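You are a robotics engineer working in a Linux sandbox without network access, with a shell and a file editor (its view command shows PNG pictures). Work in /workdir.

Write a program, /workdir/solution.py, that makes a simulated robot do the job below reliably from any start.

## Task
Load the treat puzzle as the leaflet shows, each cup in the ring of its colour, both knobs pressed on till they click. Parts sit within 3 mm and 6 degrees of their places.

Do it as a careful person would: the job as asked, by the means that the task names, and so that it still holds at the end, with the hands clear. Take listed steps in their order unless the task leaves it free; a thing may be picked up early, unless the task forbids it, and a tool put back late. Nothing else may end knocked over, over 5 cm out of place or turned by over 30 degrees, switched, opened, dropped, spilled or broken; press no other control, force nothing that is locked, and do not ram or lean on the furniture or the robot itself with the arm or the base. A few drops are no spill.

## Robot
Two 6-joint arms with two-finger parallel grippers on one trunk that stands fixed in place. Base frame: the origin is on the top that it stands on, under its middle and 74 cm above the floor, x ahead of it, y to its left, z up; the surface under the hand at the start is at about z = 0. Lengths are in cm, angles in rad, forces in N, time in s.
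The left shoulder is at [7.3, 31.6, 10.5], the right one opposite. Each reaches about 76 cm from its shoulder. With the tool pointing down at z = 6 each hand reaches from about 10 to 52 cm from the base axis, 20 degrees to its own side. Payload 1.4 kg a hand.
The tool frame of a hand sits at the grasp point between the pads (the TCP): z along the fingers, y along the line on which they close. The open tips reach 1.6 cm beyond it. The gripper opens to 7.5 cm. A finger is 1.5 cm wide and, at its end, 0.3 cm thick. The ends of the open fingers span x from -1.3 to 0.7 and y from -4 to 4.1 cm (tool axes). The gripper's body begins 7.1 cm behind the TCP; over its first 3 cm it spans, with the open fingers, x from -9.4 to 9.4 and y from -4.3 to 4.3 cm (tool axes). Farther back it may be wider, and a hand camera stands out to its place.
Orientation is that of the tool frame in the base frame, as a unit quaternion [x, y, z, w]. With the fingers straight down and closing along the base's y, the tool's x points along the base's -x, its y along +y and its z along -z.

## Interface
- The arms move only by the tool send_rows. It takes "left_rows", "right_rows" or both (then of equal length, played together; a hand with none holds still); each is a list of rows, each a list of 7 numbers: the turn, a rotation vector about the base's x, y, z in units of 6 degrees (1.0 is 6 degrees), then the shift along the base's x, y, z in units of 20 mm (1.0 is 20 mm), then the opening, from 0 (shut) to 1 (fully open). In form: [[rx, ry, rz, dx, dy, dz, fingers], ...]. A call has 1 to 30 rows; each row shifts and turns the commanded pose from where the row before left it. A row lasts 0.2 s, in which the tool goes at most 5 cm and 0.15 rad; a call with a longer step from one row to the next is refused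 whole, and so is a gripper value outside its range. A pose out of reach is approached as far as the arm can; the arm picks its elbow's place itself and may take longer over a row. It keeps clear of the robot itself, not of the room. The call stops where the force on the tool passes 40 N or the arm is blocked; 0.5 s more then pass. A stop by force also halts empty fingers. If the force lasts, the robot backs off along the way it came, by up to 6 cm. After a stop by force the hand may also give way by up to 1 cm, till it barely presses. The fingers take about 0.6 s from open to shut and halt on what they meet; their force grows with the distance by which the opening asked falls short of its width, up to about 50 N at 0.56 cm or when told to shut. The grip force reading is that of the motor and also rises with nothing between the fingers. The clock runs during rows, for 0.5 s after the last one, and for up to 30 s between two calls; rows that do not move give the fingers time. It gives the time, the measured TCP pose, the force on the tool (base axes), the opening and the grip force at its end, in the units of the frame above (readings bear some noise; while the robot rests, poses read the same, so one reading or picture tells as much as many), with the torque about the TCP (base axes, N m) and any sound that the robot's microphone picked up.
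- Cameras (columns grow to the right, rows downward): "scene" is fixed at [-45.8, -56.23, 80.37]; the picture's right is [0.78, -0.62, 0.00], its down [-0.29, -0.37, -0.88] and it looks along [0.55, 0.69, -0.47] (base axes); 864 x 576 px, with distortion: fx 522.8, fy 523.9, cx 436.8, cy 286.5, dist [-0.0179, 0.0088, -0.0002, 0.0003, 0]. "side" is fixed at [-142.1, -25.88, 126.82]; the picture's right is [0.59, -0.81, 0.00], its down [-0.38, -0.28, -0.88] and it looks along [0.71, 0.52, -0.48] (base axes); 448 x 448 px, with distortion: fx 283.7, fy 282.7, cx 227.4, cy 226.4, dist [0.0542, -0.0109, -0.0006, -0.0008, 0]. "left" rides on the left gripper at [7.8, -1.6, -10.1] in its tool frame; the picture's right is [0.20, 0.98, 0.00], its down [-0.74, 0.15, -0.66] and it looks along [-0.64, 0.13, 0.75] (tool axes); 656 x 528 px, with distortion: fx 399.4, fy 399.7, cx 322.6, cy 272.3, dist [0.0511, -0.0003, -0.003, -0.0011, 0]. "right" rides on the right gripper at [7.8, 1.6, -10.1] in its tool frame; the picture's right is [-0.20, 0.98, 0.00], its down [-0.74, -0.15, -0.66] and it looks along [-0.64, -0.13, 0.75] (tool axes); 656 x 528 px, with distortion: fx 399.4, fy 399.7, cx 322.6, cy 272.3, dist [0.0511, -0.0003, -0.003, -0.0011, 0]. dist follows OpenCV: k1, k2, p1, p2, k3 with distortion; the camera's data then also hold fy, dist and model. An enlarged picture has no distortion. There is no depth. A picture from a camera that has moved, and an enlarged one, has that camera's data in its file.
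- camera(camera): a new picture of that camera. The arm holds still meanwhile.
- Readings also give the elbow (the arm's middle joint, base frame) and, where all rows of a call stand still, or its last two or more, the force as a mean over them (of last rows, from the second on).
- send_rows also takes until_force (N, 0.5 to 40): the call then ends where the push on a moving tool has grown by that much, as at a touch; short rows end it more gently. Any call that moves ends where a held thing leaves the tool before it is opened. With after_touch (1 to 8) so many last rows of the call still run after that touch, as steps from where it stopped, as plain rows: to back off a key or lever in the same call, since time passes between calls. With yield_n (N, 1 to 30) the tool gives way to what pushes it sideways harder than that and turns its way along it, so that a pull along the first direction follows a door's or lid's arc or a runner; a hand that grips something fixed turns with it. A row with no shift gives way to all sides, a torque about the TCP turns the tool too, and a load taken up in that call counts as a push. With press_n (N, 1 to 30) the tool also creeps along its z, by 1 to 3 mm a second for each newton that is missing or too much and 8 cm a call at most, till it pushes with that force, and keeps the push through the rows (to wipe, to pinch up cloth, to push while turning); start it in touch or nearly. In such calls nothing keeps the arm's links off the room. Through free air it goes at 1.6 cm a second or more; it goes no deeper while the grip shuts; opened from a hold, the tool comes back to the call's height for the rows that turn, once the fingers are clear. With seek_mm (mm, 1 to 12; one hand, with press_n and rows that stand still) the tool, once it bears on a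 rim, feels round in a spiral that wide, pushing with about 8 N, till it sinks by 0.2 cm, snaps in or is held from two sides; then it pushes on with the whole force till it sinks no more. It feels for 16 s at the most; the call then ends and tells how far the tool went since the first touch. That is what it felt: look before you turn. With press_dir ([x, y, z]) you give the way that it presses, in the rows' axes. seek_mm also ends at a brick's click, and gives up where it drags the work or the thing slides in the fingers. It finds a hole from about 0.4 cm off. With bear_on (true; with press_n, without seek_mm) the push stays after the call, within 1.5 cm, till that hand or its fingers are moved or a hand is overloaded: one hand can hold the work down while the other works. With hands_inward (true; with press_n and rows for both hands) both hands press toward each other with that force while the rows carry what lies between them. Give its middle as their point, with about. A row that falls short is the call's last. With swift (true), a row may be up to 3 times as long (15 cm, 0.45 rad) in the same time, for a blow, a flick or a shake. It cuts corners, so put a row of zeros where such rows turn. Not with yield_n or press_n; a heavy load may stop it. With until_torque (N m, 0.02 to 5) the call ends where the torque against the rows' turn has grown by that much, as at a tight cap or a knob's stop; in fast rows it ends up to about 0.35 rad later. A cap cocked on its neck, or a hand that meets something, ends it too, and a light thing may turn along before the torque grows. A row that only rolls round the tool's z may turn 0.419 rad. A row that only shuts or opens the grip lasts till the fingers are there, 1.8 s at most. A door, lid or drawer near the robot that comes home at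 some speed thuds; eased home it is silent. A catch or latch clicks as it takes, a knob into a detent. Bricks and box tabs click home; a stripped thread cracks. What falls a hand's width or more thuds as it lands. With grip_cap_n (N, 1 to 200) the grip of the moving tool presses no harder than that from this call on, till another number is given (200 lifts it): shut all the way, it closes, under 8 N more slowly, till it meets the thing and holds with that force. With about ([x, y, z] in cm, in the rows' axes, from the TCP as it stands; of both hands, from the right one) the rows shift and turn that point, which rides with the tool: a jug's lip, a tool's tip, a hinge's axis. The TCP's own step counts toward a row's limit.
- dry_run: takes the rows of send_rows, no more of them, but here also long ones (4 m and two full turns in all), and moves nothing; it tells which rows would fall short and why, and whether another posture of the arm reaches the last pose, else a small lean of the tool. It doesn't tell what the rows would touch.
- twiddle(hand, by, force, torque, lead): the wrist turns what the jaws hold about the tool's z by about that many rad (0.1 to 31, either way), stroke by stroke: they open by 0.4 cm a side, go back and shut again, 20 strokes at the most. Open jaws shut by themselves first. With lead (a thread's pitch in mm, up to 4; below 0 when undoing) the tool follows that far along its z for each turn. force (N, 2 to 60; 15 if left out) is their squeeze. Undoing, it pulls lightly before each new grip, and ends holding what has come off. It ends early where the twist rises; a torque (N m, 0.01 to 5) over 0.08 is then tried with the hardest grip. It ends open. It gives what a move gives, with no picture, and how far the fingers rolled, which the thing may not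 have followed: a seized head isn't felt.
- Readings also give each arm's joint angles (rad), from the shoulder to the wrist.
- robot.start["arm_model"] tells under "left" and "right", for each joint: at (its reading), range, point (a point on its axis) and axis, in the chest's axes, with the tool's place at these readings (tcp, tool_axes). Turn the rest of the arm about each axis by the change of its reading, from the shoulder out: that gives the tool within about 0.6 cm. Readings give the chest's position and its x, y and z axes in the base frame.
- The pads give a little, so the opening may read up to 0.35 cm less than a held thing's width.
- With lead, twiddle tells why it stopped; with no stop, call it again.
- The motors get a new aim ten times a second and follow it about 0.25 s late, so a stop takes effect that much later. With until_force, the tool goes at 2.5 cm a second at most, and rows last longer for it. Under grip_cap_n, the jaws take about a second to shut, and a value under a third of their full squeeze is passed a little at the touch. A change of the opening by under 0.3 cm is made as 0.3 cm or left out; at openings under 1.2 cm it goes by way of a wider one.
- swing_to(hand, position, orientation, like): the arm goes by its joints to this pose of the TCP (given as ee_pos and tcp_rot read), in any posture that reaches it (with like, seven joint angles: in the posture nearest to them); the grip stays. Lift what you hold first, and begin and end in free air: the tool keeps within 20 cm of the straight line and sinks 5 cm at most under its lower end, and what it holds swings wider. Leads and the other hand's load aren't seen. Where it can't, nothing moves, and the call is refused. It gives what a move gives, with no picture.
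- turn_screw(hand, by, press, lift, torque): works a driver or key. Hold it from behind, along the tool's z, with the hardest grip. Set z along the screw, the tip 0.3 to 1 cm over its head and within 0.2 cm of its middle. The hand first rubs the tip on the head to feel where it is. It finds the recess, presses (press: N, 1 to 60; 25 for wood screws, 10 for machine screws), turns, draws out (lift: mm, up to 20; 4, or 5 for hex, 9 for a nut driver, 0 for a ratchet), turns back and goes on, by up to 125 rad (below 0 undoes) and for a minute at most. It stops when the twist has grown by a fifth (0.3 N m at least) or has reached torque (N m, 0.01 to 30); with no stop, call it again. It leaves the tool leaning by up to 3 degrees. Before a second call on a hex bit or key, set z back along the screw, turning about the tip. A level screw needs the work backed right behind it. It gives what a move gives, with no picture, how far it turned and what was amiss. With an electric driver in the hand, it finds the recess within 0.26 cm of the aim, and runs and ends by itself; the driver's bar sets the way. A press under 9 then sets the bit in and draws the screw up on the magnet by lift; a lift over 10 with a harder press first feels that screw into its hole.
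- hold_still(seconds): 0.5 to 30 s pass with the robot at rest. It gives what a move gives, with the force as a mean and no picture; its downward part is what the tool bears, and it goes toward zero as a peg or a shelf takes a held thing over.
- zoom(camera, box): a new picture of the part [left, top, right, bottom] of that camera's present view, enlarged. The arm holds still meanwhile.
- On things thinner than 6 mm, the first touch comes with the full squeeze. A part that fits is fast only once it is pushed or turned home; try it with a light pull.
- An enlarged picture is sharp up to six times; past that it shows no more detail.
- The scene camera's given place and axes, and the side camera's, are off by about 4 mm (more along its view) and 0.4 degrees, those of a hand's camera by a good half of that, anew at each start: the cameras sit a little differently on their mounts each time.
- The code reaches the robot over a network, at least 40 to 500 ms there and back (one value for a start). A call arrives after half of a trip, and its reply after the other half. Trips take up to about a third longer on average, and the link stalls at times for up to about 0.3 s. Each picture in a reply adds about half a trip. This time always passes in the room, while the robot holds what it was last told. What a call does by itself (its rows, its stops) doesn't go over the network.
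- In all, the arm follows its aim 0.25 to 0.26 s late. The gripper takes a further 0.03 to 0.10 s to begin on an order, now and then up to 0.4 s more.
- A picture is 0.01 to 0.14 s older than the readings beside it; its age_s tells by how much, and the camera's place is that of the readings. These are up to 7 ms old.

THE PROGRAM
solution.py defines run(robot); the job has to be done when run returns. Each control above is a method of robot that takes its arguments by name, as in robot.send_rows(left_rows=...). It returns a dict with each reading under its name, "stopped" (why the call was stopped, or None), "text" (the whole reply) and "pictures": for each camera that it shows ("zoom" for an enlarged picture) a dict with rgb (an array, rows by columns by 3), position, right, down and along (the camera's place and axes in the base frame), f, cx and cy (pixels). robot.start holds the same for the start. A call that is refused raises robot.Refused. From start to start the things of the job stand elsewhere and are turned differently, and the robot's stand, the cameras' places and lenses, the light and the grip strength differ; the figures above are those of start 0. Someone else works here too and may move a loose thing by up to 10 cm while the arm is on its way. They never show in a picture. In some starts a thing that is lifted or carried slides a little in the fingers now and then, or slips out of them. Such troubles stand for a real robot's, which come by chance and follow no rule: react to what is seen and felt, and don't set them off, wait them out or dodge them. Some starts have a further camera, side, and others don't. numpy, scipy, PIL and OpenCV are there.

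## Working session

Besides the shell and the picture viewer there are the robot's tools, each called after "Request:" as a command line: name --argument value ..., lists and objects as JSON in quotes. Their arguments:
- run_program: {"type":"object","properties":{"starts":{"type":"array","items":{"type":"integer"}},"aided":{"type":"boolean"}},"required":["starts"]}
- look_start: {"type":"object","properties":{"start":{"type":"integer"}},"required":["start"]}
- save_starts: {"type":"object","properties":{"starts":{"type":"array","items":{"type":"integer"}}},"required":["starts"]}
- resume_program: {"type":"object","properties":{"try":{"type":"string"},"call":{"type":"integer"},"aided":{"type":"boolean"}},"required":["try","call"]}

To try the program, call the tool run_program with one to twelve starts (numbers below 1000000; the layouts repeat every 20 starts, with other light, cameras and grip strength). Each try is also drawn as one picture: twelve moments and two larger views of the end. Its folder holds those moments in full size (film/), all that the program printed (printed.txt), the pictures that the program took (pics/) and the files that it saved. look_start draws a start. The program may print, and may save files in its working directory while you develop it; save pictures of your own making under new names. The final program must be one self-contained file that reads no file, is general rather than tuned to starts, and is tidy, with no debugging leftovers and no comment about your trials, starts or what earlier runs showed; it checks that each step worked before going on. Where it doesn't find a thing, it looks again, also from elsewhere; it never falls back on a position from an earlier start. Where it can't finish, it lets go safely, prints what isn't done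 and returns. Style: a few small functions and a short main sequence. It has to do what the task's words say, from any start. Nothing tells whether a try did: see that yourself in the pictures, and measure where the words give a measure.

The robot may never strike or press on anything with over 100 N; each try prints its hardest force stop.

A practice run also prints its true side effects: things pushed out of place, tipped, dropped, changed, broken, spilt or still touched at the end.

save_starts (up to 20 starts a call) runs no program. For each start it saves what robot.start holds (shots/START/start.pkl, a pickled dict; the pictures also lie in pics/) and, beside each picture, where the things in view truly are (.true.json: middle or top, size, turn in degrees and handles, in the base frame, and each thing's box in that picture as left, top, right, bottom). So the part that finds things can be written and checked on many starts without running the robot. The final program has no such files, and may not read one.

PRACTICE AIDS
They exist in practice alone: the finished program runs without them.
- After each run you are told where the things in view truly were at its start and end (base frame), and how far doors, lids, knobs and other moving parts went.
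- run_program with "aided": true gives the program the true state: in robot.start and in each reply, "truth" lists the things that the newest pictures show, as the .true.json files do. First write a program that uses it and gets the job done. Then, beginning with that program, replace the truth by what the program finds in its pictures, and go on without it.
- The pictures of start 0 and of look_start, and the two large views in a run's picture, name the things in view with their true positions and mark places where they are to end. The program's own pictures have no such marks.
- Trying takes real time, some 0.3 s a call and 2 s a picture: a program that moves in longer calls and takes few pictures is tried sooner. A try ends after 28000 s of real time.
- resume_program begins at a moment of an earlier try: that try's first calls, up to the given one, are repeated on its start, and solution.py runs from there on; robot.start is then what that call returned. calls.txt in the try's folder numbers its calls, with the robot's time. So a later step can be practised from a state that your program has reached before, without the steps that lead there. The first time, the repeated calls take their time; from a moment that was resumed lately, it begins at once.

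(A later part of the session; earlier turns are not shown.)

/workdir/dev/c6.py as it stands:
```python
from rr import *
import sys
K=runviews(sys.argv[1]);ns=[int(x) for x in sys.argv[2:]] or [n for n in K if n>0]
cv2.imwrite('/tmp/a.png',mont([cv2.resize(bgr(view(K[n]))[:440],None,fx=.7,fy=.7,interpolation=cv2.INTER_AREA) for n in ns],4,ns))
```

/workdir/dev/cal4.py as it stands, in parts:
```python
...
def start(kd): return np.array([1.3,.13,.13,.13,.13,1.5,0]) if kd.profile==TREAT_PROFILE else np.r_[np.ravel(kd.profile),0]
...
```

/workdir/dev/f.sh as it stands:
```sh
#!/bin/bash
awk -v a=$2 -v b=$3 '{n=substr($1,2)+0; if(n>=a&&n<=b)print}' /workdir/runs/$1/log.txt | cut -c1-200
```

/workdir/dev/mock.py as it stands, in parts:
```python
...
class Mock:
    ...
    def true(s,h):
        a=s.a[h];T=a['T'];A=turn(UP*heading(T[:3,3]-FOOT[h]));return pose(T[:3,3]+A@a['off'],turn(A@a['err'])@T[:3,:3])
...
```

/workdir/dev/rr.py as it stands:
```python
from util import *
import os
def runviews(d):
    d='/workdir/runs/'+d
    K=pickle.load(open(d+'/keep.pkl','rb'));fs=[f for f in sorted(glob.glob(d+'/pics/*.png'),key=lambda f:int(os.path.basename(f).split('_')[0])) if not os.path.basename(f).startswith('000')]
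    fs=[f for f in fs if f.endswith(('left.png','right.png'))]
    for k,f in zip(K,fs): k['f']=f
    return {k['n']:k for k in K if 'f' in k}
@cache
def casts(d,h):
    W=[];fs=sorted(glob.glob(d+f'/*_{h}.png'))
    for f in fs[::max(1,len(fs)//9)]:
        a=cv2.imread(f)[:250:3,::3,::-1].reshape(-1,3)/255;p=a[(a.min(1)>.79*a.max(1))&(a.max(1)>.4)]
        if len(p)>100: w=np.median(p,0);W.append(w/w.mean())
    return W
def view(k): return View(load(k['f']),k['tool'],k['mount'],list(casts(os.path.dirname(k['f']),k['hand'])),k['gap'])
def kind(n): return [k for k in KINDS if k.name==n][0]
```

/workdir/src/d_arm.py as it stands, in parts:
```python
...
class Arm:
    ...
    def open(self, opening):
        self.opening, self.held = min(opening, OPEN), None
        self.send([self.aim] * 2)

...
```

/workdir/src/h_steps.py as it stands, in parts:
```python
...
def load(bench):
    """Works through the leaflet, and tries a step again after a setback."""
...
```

Request:
run_program --starts '[203,205,207,209,214,218,213,216]'

```text
start 203: the program ran to its end; ended at 1146 s after 625 calls; force stops 0; side effects: none; picture: runs/024_start203/film.png
truly, at the start (base frame, cm): puzzle base middle [30.0, 14.5, 2.9], turned -90.0 degrees; mint treat middle [35.9, 41.3, 1.6], turned 2.0 degrees; liver treat middle [41.2, 35.3, 1.6], turned -122.0 degrees; mint treat middle [43.8, 28.7, 0.8], turned -153.0 degrees; liver treat middle [32.8, 48.7, 1.6], turned 14.0 degrees; mint treat middle [40.8, 41.4, 1.6], turned 145.0 degrees; liver treat middle [32.0, 37.1, 1.6], turned 92.0 degrees; mint treat middle [25.0, 44.7, 1.6], turned 92.0 degrees; hiding cup middle [30.5, -10.9, 2.7], turned -92.0 degrees; hiding cup middle [30.4, -20.9, 2.7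], turned -92.0 degrees; hiding cup middle [22.7, -10.6, 2.7], turned -92.0 degrees; hiding cup middle [12.5, -15.8, 1.9], turned 179.0 degrees; bone cover middle [38.7, -16.1, 2.1], turned -92.0 degrees; lock knob middle [30.6, 43.5, 2.1], turned -77.0 degrees; lock knob middle [23.2, 39.8, 2.1], turned -126.0 degrees; treat parts board middle [30.5, 43.0, 0.6], turned -90.0 degrees
truly, at the end (base frame, cm): puzzle base middle [30.0, 14.5, 2.9], turned -90.0 degrees; mint treat middle [23.4, 19.1, 2.6], turned -44.0 degrees; liver treat middle [30.1, 10.1, 2.6], turned -79.0 degrees; mint treat middle [36.6, 9.9, 2.6], turned -19.0 degrees; liver treat middle [29.9, 14.5, 2.6], turned -63.0 degrees; mint treat middle [36.6, 19.2, 2.6], turned 10.0 degrees; liver treat middle [30.1, 18.9, 2.6], turned 34.0 degrees; mint treat middle [23.5, 9.9, 2.6], turned 71.0 degrees; hiding cup middle [36.6, 19.2, 3.7], turned -62.0 degrees; hiding cup middle [23.3, 19.1, 3.7], turned 42.0 degrees; hiding cup middle [23.3, 9.8, 3.7], turned -19.0 degrees; hiding cup middle [36.5, 9.8, 3.7], turned -150.0 degrees; bone cover middle [30.0, 14.5, 3.1], turned -90.0 degrees; lock knob middle [30.0, 23.3, 5.7], turned 177.0 degrees; lock knob middle [30.0, 5.7, 5.7], turned -99.0 degrees; treat parts board middle [30.5, 43.0, 0.6], turned -90.0 degrees
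The puzzle is loaded.

start 205: the program ran to its end; ended at 770 s after 547 calls; force stops 0; side effects: none; picture: runs/024_start205/film.png
truly, at the start (base frame, cm): puzzle base middle [27.8, 12.7, 2.9], turned 12.0 degrees; mint treat middle [38.5, 44.4, 1.6], turned 65.0 degrees; liver treat middle [32.8, 42.4, 1.6], turned -62.0 degrees; mint treat middle [35.6, 37.4, 1.6], turned -160.0 degrees; liver treat middle [37.8, 26.1, 0.8], turned -78.0 degrees; mint treat middle [18.1, 50.5, 1.6], turned 165.0 degrees; hiding cup middle [26.0, -9.7, 2.7], turned -64.0 degrees; hiding cup middle [29.0, -18.3, 2.7], turned 100.0 degrees; hiding cup middle [13.6, -5.7, 1.9], turned -134.0 degrees; hiding cup middle [5.9, -7.9, 1.9], turned 177.0 degrees; bone cover middle [38.3, -14.0, 2.1], turned -90.0 degrees; lock knob middle [33.4, 32.9, 2.1], turned -5.0 degrees; lock knob middle [17.4, 34.6, 2.1], turned -120.0 degrees; treat parts board middle [27.8, 42.1, 0.6], turned -90.0 degrees; cup parts board middle [30.5, -14.0, 0.6], turned -90.0 degrees; puzzle leaflet middle [57.3, 12.2, 13.3], turned -87.0 degrees
truly, at the end (base frame, cm): puzzle base middle [27.8, 12.7, 2.9], turned 12.0 degrees; hiding cup middle [22.0, 18.3, 3.7], turned -68.0 degrees; hiding cup middle [24.6, 5.2, 3.7], turned 172.0 degrees; hiding cup middle [33.6, 7.2, 3.7], turned -168.0 degrees; hiding cup middle [31.0, 20.2, 3.7], turned 173.0 degrees; bone cover middle [27.8, 12.7, 3.1], turned -169.0 degrees; lock knob middle [19.2, 10.9, 5.7], turned -25.0 degrees; lock knob middle [36.4, 14.5, 5.7], turned 26.0 degrees; treat parts board middle [27.8, 42.1, 0.6], turned -90.0 degrees; mane ring middle [21.3, -40.7, -18.6], turned -90.0 degrees; poodle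 neck middle [33.0, -41.3, -17.6], turned -90.0 degrees; cup parts board middle [30.5, -14.0, 0.6], turned -90.0 degrees; poodle head middle [31.0, -30.1, -17.1], turned -90.0 degrees; poodle tail middle [40.5, -41.3, -17.4], turned -90.0 degrees; head parts board middle [30.5, -32.5, -19.6], turned -90.0 degrees; topknot middle [21.3, -24.7, -18.3], turned -90.0 degrees
Trying again: the liver treat has moved
Trying again: the red cup has slipped
The puzzle is loaded.

start 207: the program ran to its end; ended at 880 s after 564 calls; force stops 0; side effects: none; picture: runs/024_start207/film.png
truly, at the start (base frame, cm): puzzle base middle [29.3, 15.5, 2.9], turned 9.0 degrees; mint treat middle [35.8, 49.2, 1.6], turned 23.0 degrees; liver treat middle [37.4, 39.8, 1.6], turned 114.0 degrees; mint treat middle [32.6, 32.4, 1.6], turned 6.0 degrees; liver treat middle [31.0, 49.4, 1.6], turned -86.0 degrees; mint treat middle [26.9, 39.0, 1.6], turned -48.0 degrees; liver treat middle [23.0, 44.0, 1.6], turned 15.0 degrees; mint treat middle [37.3, 44.2, 1.6], turned -165.0 degrees; hiding cup middle [27.8, -9.0, 2.7], turned -124.0 degrees; hiding cup middle [31.2, -18.2, 2.7], turned -93.0 degrees; hiding cup middle [11.7, -16.6, 1.9], turned 133.0 degrees; hiding cup middle [14.5, -6.5, 1.9], turned -177.0 degrees; bone cover middle [39.5, -13.6, 2.1], turned -93.0 degrees; lock knob middle [23.6, 49.4, 2.1], turned -86.0 degrees; lock knob middle [26.4, 31.6, 2.1], turned 122.0 degrees; treat parts board middle [31.5, 42.4, 0.6], turned -86.0 degrees
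truly, at the end (base frame, cm): puzzle base middle [29.3, 15.5, 2.9], turned 9.0 degrees; liver treat middle [25.1, 14.8, 2.6], turned 62.0 degrees; liver treat middle [33.6, 16.2, 2.6], turned -23.0 degrees; hiding cup middle [23.7, 21.3, 3.7], turned -116.0 degrees; hiding cup middle [25.8, 8.2, 3.7], turned -58.0 degrees; hiding cup middle [34.9, 9.7, 3.7], turned -26.0 degrees; hiding cup middle [32.8, 22.8, 3.7], turned 161.0 degrees; bone cover middle [29.4, 15.5, 3.1], turned -171.0 degrees; lock knob middle [20.6, 14.2, 5.7], turned -154.0 degrees; lock knob middle [38.0, 16.8, 5.7], turned -6.0 degrees; treat parts board middle [31.5, 42.4, 0.6], turned -86.0 degrees; cup parts board middle [31.7, -13.2, 0.6], turned -93.0 degrees; poodle head middle [31.0, -30.1, -17.1], turned -90.0 degrees; poodle tail middle [40.5, -41.3, -17.4], turned -90.0 degrees; head parts board middle [30.5, -32.5, -19.6], turned -90.0 degrees; topknot middle [21.3, -24.7, -18.3], turned -90.0 degrees
The puzzle is loaded.

start 209: the program ran to its end; ended at 793 s after 576 calls; force stops 0; side effects: none; picture: runs/024_start209/film.png
truly, at the start (base frame, cm): puzzle base middle [21.6, 10.0, 2.9], turned -178.0 degrees; mint treat middle [37.7, 43.4, 1.6], turned -89.0 degrees; liver treat middle [40.3, 35.8, 1.6], turned -156.0 degrees; mint treat middle [32.2, 39.4, 1.6], turned -100.0 degrees; liver treat middle [21.1, 30.5, 1.6], turned 8.0 degrees; mint treat middle [34.0, 32.4, 1.6], turned -3.0 degrees; liver treat middle [21.2, 43.8, 1.6], turned -100.0 degrees; mint treat middle [20.5, 37.5, 1.6], turned -124.0 degrees; hiding cup middle [29.0, -11.4, 2.7], turned -47.0 degrees; hiding cup middle [32.2, -26.1, 2.7], turned 177.0 degrees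; hiding cup middle [4.0, -11.0, 1.9], turned -53.0 degrees; hiding cup middle [22.0, -14.0, 2.7], turned -178.0 degrees; bone cover middle [39.1, -17.5, 2.1], turned -88.0 degrees; lock knob middle [26.5, 25.8, 2.1], turned 55.0 degrees; lock knob middle [20.4, 25.0, 2.1], turned 159.0 degrees; treat parts board middle [30.8, 35.7, 0.6], turned -89.0 degrees
truly, at the end (base frame, cm): puzzle base middle [21.6, 10.0, 2.9], turned -178.0 degrees; mint treat middle [17.1, 3.3, 2.6], turned -131.0 degrees; liver treat middle [26.1, 10.2, 2.6], turned 13.0 degrees; mint treat middle [16.8, 16.5, 2.6], turned -158.0 degrees; liver treat middle [17.3, 10.0, 2.6], turned -48.0 degrees; mint treat middle [26.1, 16.8, 2.6], turned -105.0 degrees; liver treat middle [21.7, 10.1, 2.6], turned -157.0 degrees; mint treat middle [26.3, 3.6, 2.6], turned -137.0 degrees; hiding cup middle [26.3, 3.5, 3.7], turned 0.0 degrees; hiding cup middle [26.0, 16.7, 3.7], turned -135.0 degrees; hiding cup middle [16.8, 16.6, 3.7], turned -49.0 degrees; hiding cup middle [17.2, 3.3, 3.7], turned -162.0 degrees; bone cover middle [21.6, 10.0, 3.1], turned -178.0 degrees; lock knob middle [30.4, 10.3, 5.7], turned -62.0 degrees; lock knob middle [12.8, 9.8, 5.7], turned 116.0 degrees; treat parts board middle [30.8, 35.7, 0.6], turned -89.0 degrees
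truly, parts that move: pink gift box front wall turns from 90 (shut) to 0 (open) degrees: 0 at the start, 0 to 0 on the way, 0 at the end
Trying again: out of reach
The puzzle is loaded.

start 214: the program ran to its end; ended at 875 s after 574 calls; force stops 0; side effects: none; picture: runs/024_start214/film.png
truly, at the start (base frame, cm): puzzle base middle [24.4, 28.0, 2.9], turned -178.0 degrees; mint treat middle [39.8, 62.8, 1.6], turned -146.0 degrees; liver treat middle [40.5, 53.0, 1.6], turned 48.0 degrees; mint treat middle [41.5, 36.0, 0.8], turned -46.0 degrees; liver treat middle [20.0, 62.5, 1.6], turned 163.0 degrees; mint treat middle [32.6, 47.3, 1.6], turned -101.0 degrees; liver treat middle [35.7, 57.3, 1.6], turned 8.0 degrees; mint treat middle [21.0, 52.4, 1.6], turned 173.0 degrees; hiding cup middle [20.3, 11.2, 1.9], turned -152.0 degrees; hiding cup middle [32.0, -6.1, 2.7], turned 10.0 degrees; hiding cup middle [9.3, 1.4, 1.9], turned -25.0 degrees; hiding cup middle [7.4, -9.8, 1.9], turned 66.0 degrees; bone cover middle [39.3, -2.7, 2.1], turned -87.0 degrees; lock knob middle [25.0, 61.6, 2.1], turned -118.0 degrees; lock knob middle [26.4, 43.6, 2.1], turned -27.0 degrees; treat parts board middle [31.4, 53.7, 0.6], turned -86.0 degrees
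truly, at the end (base frame, cm): puzzle base middle [26.8, 24.6, 2.9], turned -177.0 degrees; hiding cup middle [31.7, 18.3, 3.7], turned -15.0 degrees; hiding cup middle [31.2, 31.5, 3.7], turned 87.0 degrees; hiding cup middle [21.9, 31.1, 3.7], turned -98.0 degrees; hiding cup middle [22.6, 17.7, 3.7], turned -141.0 degrees; bone cover middle [26.8, 24.7, 3.1], turned 3.0 degrees; lock knob middle [18.0, 24.2, 5.7], turned -176.0 degrees; lock knob middle [35.6, 25.0, 5.7], turned -173.0 degrees; treat parts board middle [31.4, 53.7, 0.6], turned -86.0 degrees; head parts board middle [30.5, -22.5, -19.6], turned -90.0 degrees; puzzle leaflet middle [59.2, 18.2, 13.3], turned -87.0 degrees; cup parts board middle [31.5, -3.2, 0.6], turned -87.0 degrees
truly, parts that move: pink ribbon drawer slides from 0 (shut) to 117 (open) mm: 0 at the start, 0 to 0 on the way, 0 at the end
Trying again: the purple cup is not where it was seen
The puzzle is loaded.

start 218: the program ran to its end; ended at 940 s after 583 calls; force stops 0; side effects: none; picture: runs/024_start218/film.png
truly, at the start (base frame, cm): puzzle base middle [33.2, 3.5, 2.9], turned -92.0 degrees; mint treat middle [41.2, 35.0, 1.6], turned 13.0 degrees; liver treat middle [34.7, 30.0, 1.6], turned 23.0 degrees; mint treat middle [39.6, 25.5, 1.6], turned 165.0 degrees; liver treat middle [35.9, 37.6, 1.6], turned 132.0 degrees; mint treat middle [23.1, 32.4, 1.6], turned -160.0 degrees; liver treat middle [23.5, 18.0, 0.8], turned 98.0 degrees; mint treat middle [28.6, 23.0, 1.6], turned 16.0 degrees; hiding cup middle [27.2, -15.9, 2.7], turned -106.0 degrees; hiding cup middle [24.9, -33.1, 2.7], turned 5.0 degrees; hiding cup middle [13.7, -22.9, 1.9], turned 108.0 degrees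; hiding cup middle [14.4, -15.3, 1.9], turned 60.0 degrees; bone cover middle [38.3, -24.0, 2.1], turned -90.0 degrees; lock knob middle [23.1, 40.5, 2.1], turned -90.0 degrees; lock knob middle [34.3, 22.4, 2.1], turned 67.0 degrees; treat parts board middle [30.5, 33.0, 0.6], turned -90.0 degrees
truly, at the end (base frame, cm): puzzle base middle [33.2, 3.5, 2.9], turned -92.0 degrees; mint treat middle [40.0, 7.8, 2.6], turned -35.0 degrees; liver treat middle [33.4, 8.0, 2.6], turned -25.0 degrees; mint treat middle [26.5, -0.7, 2.6], turned 177.0 degrees; liver treat middle [33.1, 3.5, 2.6], turned 55.0 degrees; mint treat middle [39.7, -1.3, 2.6], turned 106.0 degrees; liver treat middle [33.1, -0.9, 2.6], turned 50.0 degrees; mint treat middle [26.7, 8.4, 2.6], turned -17.0 degrees; hiding cup middle [40.0, 7.9, 3.7], turned -79.0 degrees; hiding cup middle [26.7, 8.4, 3.7], turned 60.0 degrees; hiding cup middle [26.3, -0.9, 3.7], turned 119.0 degrees; hiding cup middle [39.6, -1.3, 3.7], turned 162.0 degrees; bone cover middle [33.1, 3.5, 3.1], turned -92.0 degrees; lock knob middle [32.8, -5.3, 5.7], turned -169.0 degrees; lock knob middle [33.5, 12.3, 5.7], turned 34.0 degrees; treat parts board middle [30.5, 33.0, 0.6], turned -90.0 degrees
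The puzzle is loaded.

start 213: the program ran to its end; ended at 754 s after 551 calls; force stops 0; side effects: none; picture: runs/024_start213/film.png
truly, at the start (base frame, cm): puzzle base middle [26.7, 9.8, 2.9], turned -23.0 degrees; mint treat middle [37.5, 45.5, 1.6], turned -90.0 degrees; liver treat middle [38.8, 32.5, 1.6], turned 117.0 degrees; mint treat middle [36.2, 27.6, 1.6], turned -68.0 degrees; liver treat middle [32.5, 46.2, 1.6], turned -33.0 degrees; mint treat middle [30.9, 39.3, 1.6], turned -139.0 degrees; liver treat middle [30.7, 30.2, 1.6], turned -90.0 degrees; mint treat middle [20.7, 40.9, 1.6], turned -67.0 degrees; hiding cup middle [28.3, -11.7, 2.7], turned -86.0 degrees; hiding cup middle [31.1, -23.0, 2.7], turned -13.0 degrees; hiding cup middle [8.9, -10.9, 1.9], turned 11.0 degrees; hiding cup middle [23.9, -23.2, 2.7], turned 113.0 degrees; bone cover middle [39.0, -19.8, 2.1], turned -93.0 degrees; lock knob middle [40.1, 39.1, 2.1], turned 157.0 degrees; lock knob middle [24.8, 31.9, 2.1], turned 18.0 degrees; treat parts board middle [30.5, 38.0, 0.6], turned -90.0 degrees
truly, at the end (base frame, cm): puzzle base middle [26.7, 9.8, 2.9], turned -23.0 degrees; mint treat middle [25.0, 17.8, 2.6], turned -172.0 degrees; liver treat middle [30.8, 8.1, 2.6], turned 80.0 degrees; mint treat middle [20.1, 5.5, 2.6], turned -138.0 degrees; liver treat middle [26.7, 9.8, 2.6], turned -99.0 degrees; mint treat middle [28.5, 2.0, 2.6], turned -101.0 degrees; liver treat middle [22.7, 11.6, 2.6], turned -127.0 degrees; mint treat middle [33.6, 14.2, 2.6], turned 136.0 degrees; hiding cup middle [25.0, 17.8, 3.7], turned -105.0 degrees; hiding cup middle [20.0, 5.4, 3.7], turned 27.0 degrees; hiding cup middle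 [28.6, 1.9, 3.7], turned 6.0 degrees; hiding cup middle [33.4, 14.1, 3.7], turned -179.0 degrees; bone cover middle [26.8, 9.8, 3.1], turned -22.0 degrees; lock knob middle [34.9, 6.5, 5.7], turned 106.0 degrees; lock knob middle [18.6, 13.2, 5.7], turned -33.0 degrees; treat parts board middle [30.5, 38.0, 0.6], turned -90.0 degrees
Trying again: the mint treat has slipped
The puzzle is loaded.

start 216: the program ran to its end; ended at 880 s after 615 calls; force stops 0; side effects: none; picture: runs/024_start216/film.png
truly, at the start (base frame, cm): puzzle base middle [30.4, -0.6, 2.9], turned 166.0 degrees; mint treat middle [37.1, 36.4, 1.6], turned -86.0 degrees; liver treat middle [41.3, 24.1, 1.6], turned 129.0 degrees; mint treat middle [36.8, 19.7, 1.6], turned 89.0 degrees; liver treat middle [28.7, 29.8, 1.6], turned 148.0 degrees; mint treat middle [30.1, 25.0, 1.6], turned 38.0 degrees; liver treat middle [31.4, 20.6, 1.6], turned -86.0 degrees; mint treat middle [23.4, 27.9, 1.6], turned -86.0 degrees; hiding cup middle [28.9, -25.8, 2.7], turned -80.0 degrees; hiding cup middle [30.4, -39.0, 2.7], turned -171.0 degrees; hiding cup middle [21.1, -24.5, 2.7], turned 102.0 degrees; hiding cup middle [23.1, -37.0, 2.7], turned -80.0 degrees; bone cover middle [37.9, -29.3, 2.1], turned -80.0 degrees; lock knob middle [22.7, 35.3, 2.1], turned -86.0 degrees; lock knob middle [22.1, 19.6, 2.1], turned 39.0 degrees; cup parts board middle [30.3, -30.7, 0.6], turned -80.0 degrees
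truly, at the end (base frame, cm): puzzle base middle [30.4, -0.6, 2.9], turned 166.0 degrees; mint treat middle [33.3, -8.2, 2.6], turned 34.0 degrees; liver treat middle [26.2, 0.5, 2.6], turned 83.0 degrees; mint treat middle [27.5, 7.0, 2.6], turned 58.0 degrees; liver treat middle [34.7, -1.8, 2.6], turned 117.0 degrees; mint treat middle [36.5, 4.6, 2.6], turned -22.0 degrees; liver treat middle [30.4, -0.7, 2.6], turned -102.0 degrees; mint treat middle [24.4, -5.9, 2.6], turned -56.0 degrees; hiding cup middle [33.2, -8.2, 3.7], turned -6.0 degrees; hiding cup middle [36.5, 4.6, 3.7], turned -114.0 degrees; hiding cup middle [27.5, 6.8, 3.7], turned 160.0 degrees; hiding cup middle [24.3, -5.9, 3.7], turned 9.0 degrees; bone cover middle [30.3, -0.6, 3.1], turned -14.0 degrees; lock knob middle [21.8, 1.5, 5.7], turned -176.0 degrees; lock knob middle [38.9, -2.8, 5.7], turned -20.0 degrees; cup parts board middle [30.3, -30.7, 0.6], turned -80.0 degrees
Trying again: the base is not where it was seen
The puzzle is loaded.
```

```bash
cd /workdir; ls runs/024_start203 runs/024_start203/film 2>/dev/null | head -30; cat > dev/chk.py <<'E'
"""chk.py 'bx by yaw  x y z  x y z ...' ... : mm from the nearest seat of that height"""
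import sys,numpy as np
S={2.6:[(x,0) for x in(-4.4,0,4.4)]+[(a*4.6,b*6.6) for a in(-1,1) for b in(-1,1)],3.7:[(a*4.6,b*6.6) for a in(-1,1) for b in(-1,1)],3.1:[(0,0)],5.7:[(-8.8,0),(8.8,0)]}
for a in sys.argv[1:]:
    v=np.array(a.replace(',',' ').split(),float).reshape(-1,3);b=v[0];o=[]
    for x,y,z in v[1:]:
        p=complex(x-b[0],y-b[1])*np.exp(-1j*np.radians(b[2]));o.append(round(10*min(abs(p-complex(*s)) for s in S[z]),1))
    print([float(x) for x in o])
E
python3 dev/chk.py "30 14.5 -90 23.4 19.1 2.6 30.1 10.1 2.6 36.6 9.9 2.6 29.9 14.5 2.6 36.6 19.2 2.6 30.1 18.9 2.6 23.5 9.9 2.6 36.6 19.2 3.7 23.3 19.1 3.7 23.3 9.8 3.7 36.5 9.8 3.7 30 14.5 3.1 30 23.3 5.7 30 5.7 5.7" "27.8 12.7 12 22 18.3 3.7 24.6 5.2 3.7 33.6 7.2 3.7 31 20.2 3.7 27.8 12.7 3.1 19.2 10.9 5.7 36.4 14.5 5.7" "29.3 15.5 9 25.1 14.8 2.6 33.6 16.2 2.6 23.7 21.3 3.7 25.8 8.2 3.7 34.9 9.7 3.7 32.8 22.8 3.7 29.4 15.5 3.1 20.6 14.2 5.7 38 16.8 5.7" "21.6 10 -178 17.1 3.3 2.6 26.1 10.2 2.6 16.8 16.5 2.6 17.3 10 2.6 26.1 16.8 2.6 21.7 10.1 2.6 26.3 3.6 2.6 26.3 3.5 3.7 26 16.7 3.7 16.8 16.6 3.7 17.2 3.3 3.7 21.6 10 3.1 30.4 10.3 5.7 12.8 9.8 5.7" "26.8 24.6 -177 31.7 18.3 3.7 31.2 31.5 3.7 21.9 31.1 3.7 22.6 17.7 3.7 26.8 24.7 3.1 18 24.2 5.7 35.6 25 5.7" "33.2 3.5 -92 40 7.8 2.6 33.4 8 2.6 26.5 -.7 2.6 33.1 3.5 2.6 39.7 -1.3 2.6 33.1 -.9 2.6 26.7 8.4 2.6 40 7.9 3.7 26.7 8.4 3.7 26.3 -.9 3.7 39.6 -1.3 3.7 33.1 3.5 3.1 32.8 -5.3 5.7 33.5 12.3 5.7" "26.7 9.8 -23 25 17.8 2.6 30.8 8.1 2.6 20.1 5.5 2.6 26.7 9.8 2.6 28.5 2 2.6 22.7 11.6 2.6 33.6 14.2 2.6 25 17.8 3.7 20 5.4 3.7 28.6 1.9 3.7 33.4 14.1 3.7 26.8 9.8 3.1 34.9 6.5 5.7 18.6 13.2 5.7" "30.4 -.6 166 33.3 -8.2 2.6 26.2 .5 2.6 27.5 7 2.6 34.7 -1.8 2.6 36.5 4.6 2.6 30.4 -.7 2.6 24.4 -5.9 2.6 33.2 -8.2 3.7 36.5 4.6 3.7 27.5 6.8 3.7 24.3 -5.9 3.7 30.3 -.6 3.1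 21.8 1.5 5.7 38.9 -2.8 5.7"
for d in runs/024_*; do echo "== $d looks $(grep -c LOOK $d/log.txt)"; grep -E "SETBACK|STRAIN|SLID|NOTE|REFUSED|False (left|right)" $d/log.txt | cut -c1-150; done
```

```text
runs/024_start203:
calls.txt
film
film.png
keep.pkl
log.txt
pics
printed.txt
solution.py

runs/024_start203/film:
00_0s.png
01_37s.png
02_89s.png
03_130s.png
04_181s.png
05_254s.png
06_393s.png
07_546s.png
08_681s.png
09_802s.png
10_998s.png
11_1146s.png
[0.0, 1.0, 0.0, 1.0, 1.0, 1.0, 1.0, 1.0, 1.0, 1.4, 1.4, 0.0, 0.0, 0.0]
[1.2, 1.1, 0.7, 1.1, 0.0, 0.3, 0.3]
[1.5, 0.5, 0.2, 0.6, 0.2, 0.6, 1.0, 0.8, 0.8]
[1.4, 1.1, 0.7, 1.8, 1.4, 1.4, 1.3, 1.4, 0.7, 1.7, 0.7, 0.0, 0.1, 1.1]
[0.6, 1.7, 1.5, 0.8, 1.0, 0.6, 0.6]
[0.8, 1.1, 1.8, 1.0, 0.7, 0.5, 1.0, 0.5, 1.0, 1.5, 0.4, 1.0, 0.9, 0.1]
[1.3, 0.5, 2.1, 0.0, 1.6, 1.0, 1.5, 1.3, 1.7, 2.5, 1.2, 1.0, 1.7, 0.4]
[0.9, 0.8, 0.9, 1.4, 1.0, 1.0, 0.6, 1.1, 1.0, 1.2, 0.4, 1.0, 0.7, 0.8]
== runs/024_start203 looks 21
#239 444s    held [ 1.1  0.2 -6.4] [-0.1 -5.8 -0. ] 12 42 1.0 SLID
#351 615s PLAN red cup False right 2.8 tilt 0 [ 30.6 -21.4   3.2] 15 [ 39.  -10.1   3. ] 117 tilt 0
#371 664s    STRAIN [ -1.4  -3.8 -15. ] [0.4 1.7 6.3]
#570 1055s NOTE send_rows ['heard: snap']
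#605 1115s NOTE send_rows ['heard: snap']
== runs/024_start205 looks 12
#52 83s SETBACK the liver treat has moved
#313 456s NOTE send_rows ['stopped in row 5 (right hand): the held thing left the tool; the commanded pose is now the measured one']
#314 457s SETBACK the red cup has slipped
#482 686s NOTE send_rows ['heard: snap']
#524 742s NOTE send_rows ['heard: snap']
== runs/024_start207 looks 16
#506 797s NOTE send_rows ['heard: snap']
#544 853s NOTE send_rows ['heard: snap']
== runs/024_start209 looks 17
#380 535s NOTE send_rows ["left hand out of reach, approached as far as the arm can: row 26 (row 26: the arm would meet the robot's body;"]
#381 536s SETBACK out of reach
#518 721s NOTE send_rows ['heard: snap']
#553 767s NOTE send_rows ['heard: snap']
== runs/024_start213 looks 15
#124 175s NOTE send_rows ['stopped in row 5 (left hand): the held thing left the tool; the commanded pose is now the measured one']
#125 176s SETBACK the mint treat has slipped
#495 688s NOTE send_rows ['heard: snap']
#531 733s NOTE send_rows ['heard: snap']
== runs/024_start214 looks 15
#112 188s    held [ 4.7  0.4 -6.9] [-0.  -4.1  0. ] 14 38 0.86 SLID
#439 673s SETBACK the purple cup is not where it was seen
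#516 784s NOTE send_rows ['heard: snap']
#552 840s NOTE send_rows ['heard: snap']
== runs/024_start216 looks 17
#508 728s SETBACK the base is not where it was seen
#558 801s NOTE send_rows ['heard: snap']
#597 853s NOTE send_rows ['heard: snap']
== runs/024_start218 looks 15
#517 834s NOTE send_rows ['heard: snap']
#561 903s NOTE send_rows ['heard: snap']
```

```bash
cd /workdir; grep -E "PLAN|LOOK" runs/024_start214/log.txt | cut -c1-130; dev/f.sh 024_start214 0 50
```

```text
#5 12s LOOK left [24.  0.] [21.9  3.4]
#8 14s LOOK left [37.  0.] [28.4  8.3]
#12 25s LOOK right [26.3 23.2] [22. 12.]
#16 36s LOOK left [37.  23.2] [33.1 24. ]
#19 41s LOOK left [24.  36.2] [23.8 32.2]
#23 51s LOOK left [11.  10.2] [14.3 12.5]
#26 58s LOOK left [50.  10.2] [31.8 18.4]
#29 62s LOOK left [50.  36.2] [30.2 33.4]
#32 62s PLAN liver treat True left 0.4 tilt 0 [35.7 57.2  3.5] -30 [31.3 25.1  4. ] -118 tilt 0
#64 110s PLAN liver treat True left 0.2 tilt -9 [40.1 54.1  3.8] 45 [26.7 23.9  4.1] -13 tilt -8
#96 165s LOOK left [24.  62.2] [22.  58.7]
#99 165s PLAN liver treat True left -0.1 tilt 0 [19.  63.6  4.4] 75 [22.5 23.9  4. ] -13 tilt 0
#128 208s PLAN mint treat True left -0.0 tilt 0 [21.2 52.5  4.1] 60 [31.1 30.7  4. ] -88 tilt 0
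#156 254s PLAN mint treat True left -0.2 tilt 0 [31.6 48.9  3.4] 30 [22.  30.7  4. ] -43 tilt 0
#190 307s PLAN mint treat True left 0.3 tilt 0 [41.2 35.6  2.6] 75 [31.6 17.9  4. ] 77 tilt 0
#222 357s PLAN mint treat True left 0.8 tilt 8 [39.4 63.6  4.3] 150 [22.7 17.4  4.1] 32 tilt 8
#252 409s LOOK left [26.6 23.9] [22.8 25.1]
#255 413s LOOK left [31.5 17.5] [27.9 19.3]
#258 413s PLAN bone True left 1.8 tilt -16 [39.2 -3.2  3.6] -87 [26.3 23.6  4.4] 2 tilt -16
#311 486s PLAN red cup True left 0.6 tilt 0 [31.5 -7.7  4.1] -165 [31.2 30.9  4.5] -87 tilt 0
#359 536s PLAN yellow cup True left 0.1 tilt 1 [ 7.7 -0.8  3.7] 15 [22.  30.7  4.5] -57 tilt 0
#398 596s PLAN blue cup True left 0.1 tilt 0 [20.3 10.3  2.7] -60 [31.7 17.9  4.5] 77 tilt 0
#433 658s LOOK right [11.  -2.8] [14.4 -4.9]
#437 666s PLAN purple cup True left 0.1 tilt -8 [  9.2 -10.9   2.9] -90 [23.8 16.7  4.6] 64 tilt -8
#445 677s PLAN purple cup True left 0.1 tilt -7 [  5.7 -11.9   3.3] -90 [23.8 16.7  4.6] 64 tilt -8
#483 731s PLAN knob True left 0.1 tilt 0 [26.5 44.2  3.5] 30 [35.5 24.   6.7] -117 tilt 0
#522 790s PLAN knob True left 0.2 tilt -8 [24.7 62.2  3.5] 60 [17.9 23.5  6.7] 2 tilt -8
#558 847s LOOK left [26.8 23.8] [22.9 24.9]
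#562 857s LOOK right [18.  23.4] [15.3 11.7]
#566 866s LOOK left [31.1 30.6] [27.1 30.5]
#5 12s LOOK left [24.  0.] [21.9  3.4]
#6 12s    base 58 0.95
#8 14s LOOK left [37.  0.] [28.4  8.3]
#9 14s    base 112 0.9
#9 14s    seen left bone[38.6 -4.2  1.6]
#12 25s LOOK right [26.3 23.2] [22. 12.]
#13 25s    base 370 0.89
#13 25s    base 370 0.89
#13 25s    seen right blue[21.1 10.1  0. ]
#16 36s LOOK left [37.  23.2] [33.1 24. ]
#17 36s    base 228 0.94
#17 36s    base 228 0.94
#17 36s    seen left mint[41.4 35.2  0.5]
#19 41s LOOK left [24.  36.2] [23.8 32.2]
#20 41s    base 221 0.94
#20 41s    base 221 0.94
#20 41s    seen left knob[26.4 44.2  1.5] mint[21.2 52.5  1.9]
#23 51s LOOK left [11.  10.2] [14.3 12.5]
#24 51s    base 27 0.06
#24 51s    base 47 0.98
#24 51s    seen left yell[ 7.7 -0.8  1. ] blue[18.7  8.9  0.2]
#26 58s LOOK left [50.  10.2] [31.8 18.4]
#27 58s    base 190 0.96
#27 58s    base 190 0.96
#27 58s    seen left mint[41.1 34.9  0.2]
#29 62s LOOK left [50.  36.2] [30.2 33.4]
#30 62s    base 161 0.94
#30 62s    base 162 0.94
#30 62s    seen left live[35.8 57.2  1.2] mint[32.6 47.3  1.3] mint[41.2 36.2  0.6] knob[26.5 43.9  1. ]
#32 62s PLAN liver treat True left 0.4 tilt 0 [35.7 57.2  3.5] -30 [31.3 25.1  4. ] -118 tilt 0
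#34 66s    seen left live[35.4 58.5  1.5] mint[32.3 48.6  1.4] mint[39.5 64.   1.6] mint[41.  37.6  0.6] live[40.2 54.3  1.5]
#39 75s    pick [-1.2  1.2 -0.2] 69 0.96
#41 77s    pick [ 0.   0.5 -0.2] 71 0.99
#43 81s    open [0.4 0.8 0.6] 3.99
#44 83s    shut [ 1.6  0.9 -0.1] 2.39
#48 90s    held [ 0.6 -0.1 -0.3] [-0.  0.  0.] 37 37 1.0 
#48 90s    base 227 0.85
#48 90s    base 227 0.85
#48 90s    seen left 
```

View /workdir/runs/024_start214/film.png

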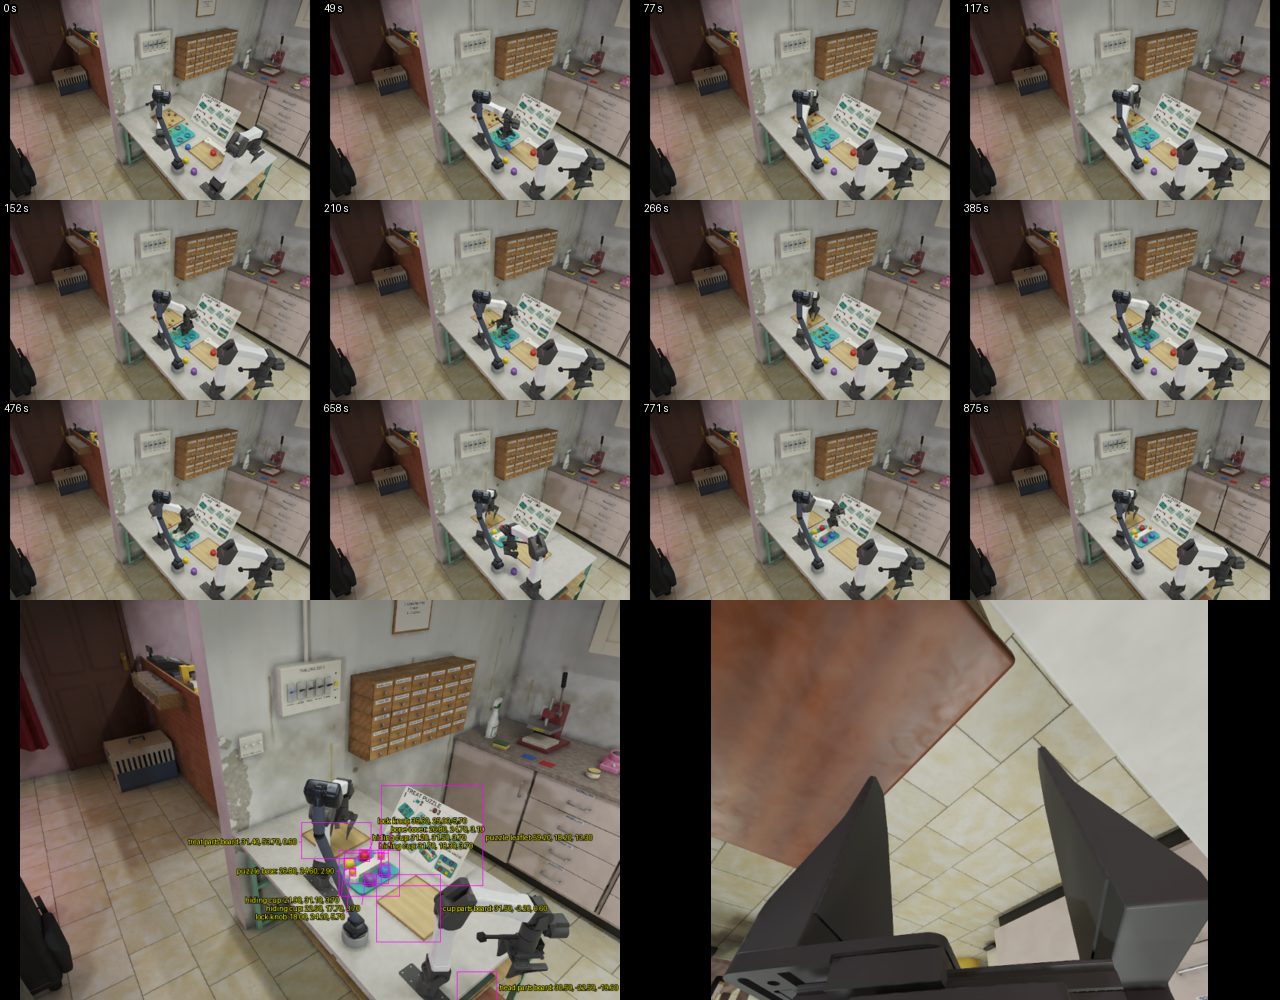

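```bash
cd /workdir; for d in 022_start14 019_start34; do grep -m1 "truth:" runs/$d/log.txt | cut -c1-150; head -3 runs/$d/log.txt; done; head -3 runs/018_start114/log.txt; head -8 runs/024_start214/calls.txt; python3 - <<'E'
import pickle,json
s=pickle.load(open('/workdir/shots/14/start.pkl','rb'));print(s['left_ee_pos'],s['right_ee_pos'])
print([ (t['centre'],t['yaw']) for t in json.load(open('/workdir/shots/14/pics/000_scene.true.json'))['things'] if t['name']=='puzzle base'])
print(json.load(open('/workdir/runs/024_start214/pics/000_left.json')))
E
ls runs/024_start214/pics | head -8; dev/f.sh 024_start214 430 447; dev/f.sh 024_start216 490 530; dev/f.sh 024_start209 355 400 | grep -v lower
```

```text
#43 84s       truth: est-true mm [0.7 0.3 0.3] tilt 1 base [24.4, 28.0] -178.0
#5 12s LOOK left [24.  0.] [21.9  3.4]
#8 14s LOOK left [37.  0.] [28.4  8.3]
#9 14s    base 57 0.95
#5 12s LOOK left [24.  0.] [21.9  3.4]
#6 12s    base 14 0.06
#8 14s LOOK left [37.  0.] [28.4  8.3]
1 1.0 s swing_to
2 2.0 s swing_to
3 4.7 s send_rows
4 4.9 s dry_run
5 11.6 s send_rows
6 11.8 s camera
7 12.5 s dry_run
8 14.2 s send_rows
[18.96, 62.82, 10.8] [39.27, -29.56, 12.63]
[([24.4, 28.0, 2.9], -178.0)]
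{'position': [11.29, 60.92, 20.89], 'right': [-0.205, 0.9787, 0.0128], 'down': [0.7415, 0.1468, 0.6547], 'along': [0.6388, 0.1438, -0.7558], 'f': 399.4, 'cx': 322.6, 'cy': 272.3, 'fy': 399.7, 'dist': [0.0511, -0.0003, -0.003, -0.0011, 0], 'model': 'radial', 'age_s': 0.018}
000_left.json
000_left.png
000_right.json
000_right.png
000_scene.json
000_scene.png
000_side.json
000_side.png
#430 647s    sight 257 0.92 [ 0.1 -0.7  2.2]
#430 647s RESULT blue cup [ 0.6 -1.  -0. ] 22 1.0
#433 658s LOOK right [11.  -2.8] [14.4 -4.9]
#434 658s    base 0 0.0
#434 658s    base 62 1.0
#434 658s    seen right purp[  9.2 -11.1   0.1]
#437 666s PLAN purple cup True left 0.1 tilt -8 [  9.2 -10.9   2.9] -90 [23.8 16.7  4.6] 64 tilt -8
#439 673s    seen left purp[  5.5 -12.    0.6]
#439 673s SETBACK the purple cup is not where it was seen
#443 677s    seen left purp[  5.6 -12.1   0.5]
#445 677s PLAN purple cup True left 0.1 tilt -7 [  5.7 -11.9   3.3] -90 [23.8 16.7  4.6] 64 tilt -8
#447 680s    seen left purp[  5.4 -12.1   0.6]
#492 702s    sight 164 0.93 [ 1.2 -0.6  1.1]
#492 702s RESULT purple cup [-0.3  0.2  0. ] 16 1.0
#495 707s PLAN knob True left 2.1 tilt -24 [22.  19.4  3.5] 0 [38.6 -3.4  6.8] -46 tilt -24
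#497 710s    base 68 0.84
#497 710s    base 68 0.84
#497 710s    seen left knob[22.6 35.   1.2] knob[22.  19.6  0.6]
#500 716s    pick [ 0.1 -0.  -0.5] 67 0.93
#502 718s    pick [-0.2 -1.2 -0. ] 56 0.78
#503 720s    open [ 0.1 -0.1 -0.2] 4.2
#504 722s    shut [ 0.3  0.  -0.3] 2.7
#508 728s    held [0.1 0.1 0.5] [ 0. -0. -0.] 33 33 0.75 
#508 728s    base 12 0.19
#508 728s    base 45 0.59
#508 728s    seen left 
#508 728s SETBACK the base is not where it was seen
#511 739s      lower [ 0.2  0.  17.1] [ 0.1 -1.1  1.3] [ 0.2  2.2 -0.9]
#512 740s      lower [-0.5 -0.4 13.8] [-0.5 -0.9  0.6] [ 0.4  1.9 -0.5]
#513 742s      lower [ 0.2 -0.2 13.1] [-1.4  0.1  2.5] [ 0.5  2.7 -2.7]
#514 743s      lower [-0.2 -0.3 13. ] [-0.8  0.1  6.1] [ 0.7  3.  -5.6]
#515 744s      lower [ 0.4  0.1 12.8] [-2.4 -0.5 10.3] [ 0.3  2.9 -8.4]
#520 750s    base 66 1.0
#520 750s    base 66 1.0
#520 750s    seen left knob[22.5 34.8  1.4] knob[21.8 19.7  0.6]
#522 750s PLAN knob True left 1.9 tilt -16 [21.5 19.7  3. ] 0 [38.1 -3.   6.8] -61 tilt -16
#524 753s    base 52 0.72
#524 753s    base 52 0.72
#524 753s    seen left knob[22.7 35.2  0.9] knob[21.7 19.8  0.6]
#527 758s    pick [ 0.2 -0.5  0.4] 71 0.99
#529 761s    pick [ 0.  -1.1 -0.7] 64 0.89
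#530 762s    open [ 0.6 -0.7  0.2] 4.2
#358 504s    held [ 0.1 -0.1 -0.4] [-0.1  0.1  0. ] 35 36 0.73 
#358 504s    base 121 0.77
#358 504s    base 121 0.77
#358 504s    seen right knob[26.1 26.1  1.5] knob[20.1 25.5  1.2]
#362 511s    sight 116 0.77 [-0.7  0.5  1.4]
#362 511s    miss [-0.1  0.3  1.6]
#368 518s    sight 95 0.81 [ 1.2 -0.4 -0.4]
#368 518s    seated? [1.2 0.3 1. ]
#372 522s    sight 68 0.73 [ 0.6 -0.1  1.7]
#372 522s RESULT red cup [ 0.8 -0.1  0.1] 30 0.97
#374 529s DRY left hand would fall short: row 21, 22, 23, 24, 25, 26, 27, 28, 29, 30 (row 21: the arm would meet the robot's body; short by 2.2 
#376 529s DRY left hand would fall short: row 22, 23, 24, 25, 26, 27, 28, 29, 30 (row 22: the arm would meet the robot's body; short by 1.9 cm a
#377 529s DRY left hand would fall short: row 29, 30 (row 29: the arm would meet the robot's body; short by 1.5 cm and 0.0 rad; no clear posture
#379 529s PLAN yellow cup True left 0.1 tilt -8 [  3.9 -10.5   2.8] -105 [16.6 17.1  4.6] -102 tilt -8
#380 535s NOTE send_rows ["left hand out of reach, approached as far as the arm can: row 26 (row 26: the arm would meet the robot's body;"]
#381 536s SETBACK out of reach
#385 539s    base 119 0.9
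#385 539s    base 119 0.9
#385 539s    seen left blue[ 28.2 -11.9   1.2]
#387 539s PLAN yellow cup True left 0.1 tilt -8 [  3.9 -10.5   2.8] -105 [15.2 15.9  4.6] -102 tilt -8
#389 543s    seen left yell[  2.6 -12.    0.5]
#394 551s    pick [-1.   0.1  0.3] 57 0.79
#396 555s    pick [1.6 0.2 0.8] 49 0.69
#398 557s    open [0.4 0.2 0.2] 6.01
#399 559s    shut [ 0.9 -0.5 -1.3] 4.62grep: runs/019_start34/log.txt: No such file or directory
head: cannot open 'runs/019_start34/log.txt' for reading: No such file or directory
```

```bash
cd /workdir/dev; grep -h " base " ../runs/024_*/log.txt -A0 >/dev/null; for d in ../runs/024_*; do echo -n "$(basename $d): "; awk '/ held /{h=1;b=0;next} h&&/ base /{if($4>b){b=$4;s=$5};next} h&&/ seen /{printf "%d/%.2f ",b,s;h=0}' $d/log.txt; echo; done; grep " held " ../runs/024_start216/log.txt | tail -3 | cut -c1-10; python3 c6.py 024_start216 508 $(grep " held " ../runs/024_start216/log.txt | tail -2 | cut -d' ' -f1 | tr -d '#')
```

```text
024_start203: 215/0.83 234/0.82 340/0.90 267/0.87 292/0.96 271/0.91 242/0.95 161/0.89 220/0.92 240/0.92 209/0.89 175/0.93 146/0.83 174/0.92 
024_start205: 326/0.88 282/0.90 234/0.91 307/0.91 312/0.90 273/0.86 305/0.91 134/0.90 42/0.89 306/0.91 158/0.91 277/0.89 209/0.94 159/0.88 150/0.87 
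024_start207: 343/0.90 281/0.90 231/0.90 327/0.95 298/0.91 287/0.92 306/0.92 98/0.92 317/0.92 157/0.93 244/0.84 195/0.92 175/0.91 119/0.87 
024_start209: 223/0.88 312/0.85 337/0.91 326/0.91 277/0.88 287/0.90 286/0.89 179/0.86 121/0.77 210/0.85 226/0.94 211/0.91 163/0.93 171/0.89 
024_start213: 311/0.89 292/0.89 205/0.88 38/0.93 300/0.93 337/0.92 272/0.88 288/0.92 222/0.88 287/0.90 207/0.89 243/0.89 120/0.75 155/0.86 82/0.89 
024_start214: 227/0.85 297/0.86 331/0.89 335/0.89 284/0.93 329/0.91 257/0.87 179/0.88 270/0.87 288/0.88 265/0.92 221/0.96 120/0.88 179/0.89 
024_start216: 214/0.91 285/0.88 341/0.90 262/0.86 283/0.87 322/0.93 285/0.92 195/0.86 119/0.79 163/0.91 255/0.95 210/0.92 45/0.59 86/0.88 165/0.86 
024_start218: 235/0.80 238/0.86 204/0.83 345/0.90 320/0.90 197/0.87 139/0.82 191/0.84 227/0.86 217/0.88 195/0.86 226/0.94 147/0.92 104/0.96 
#508 728s 
#535 770s 
#579 831s 
```

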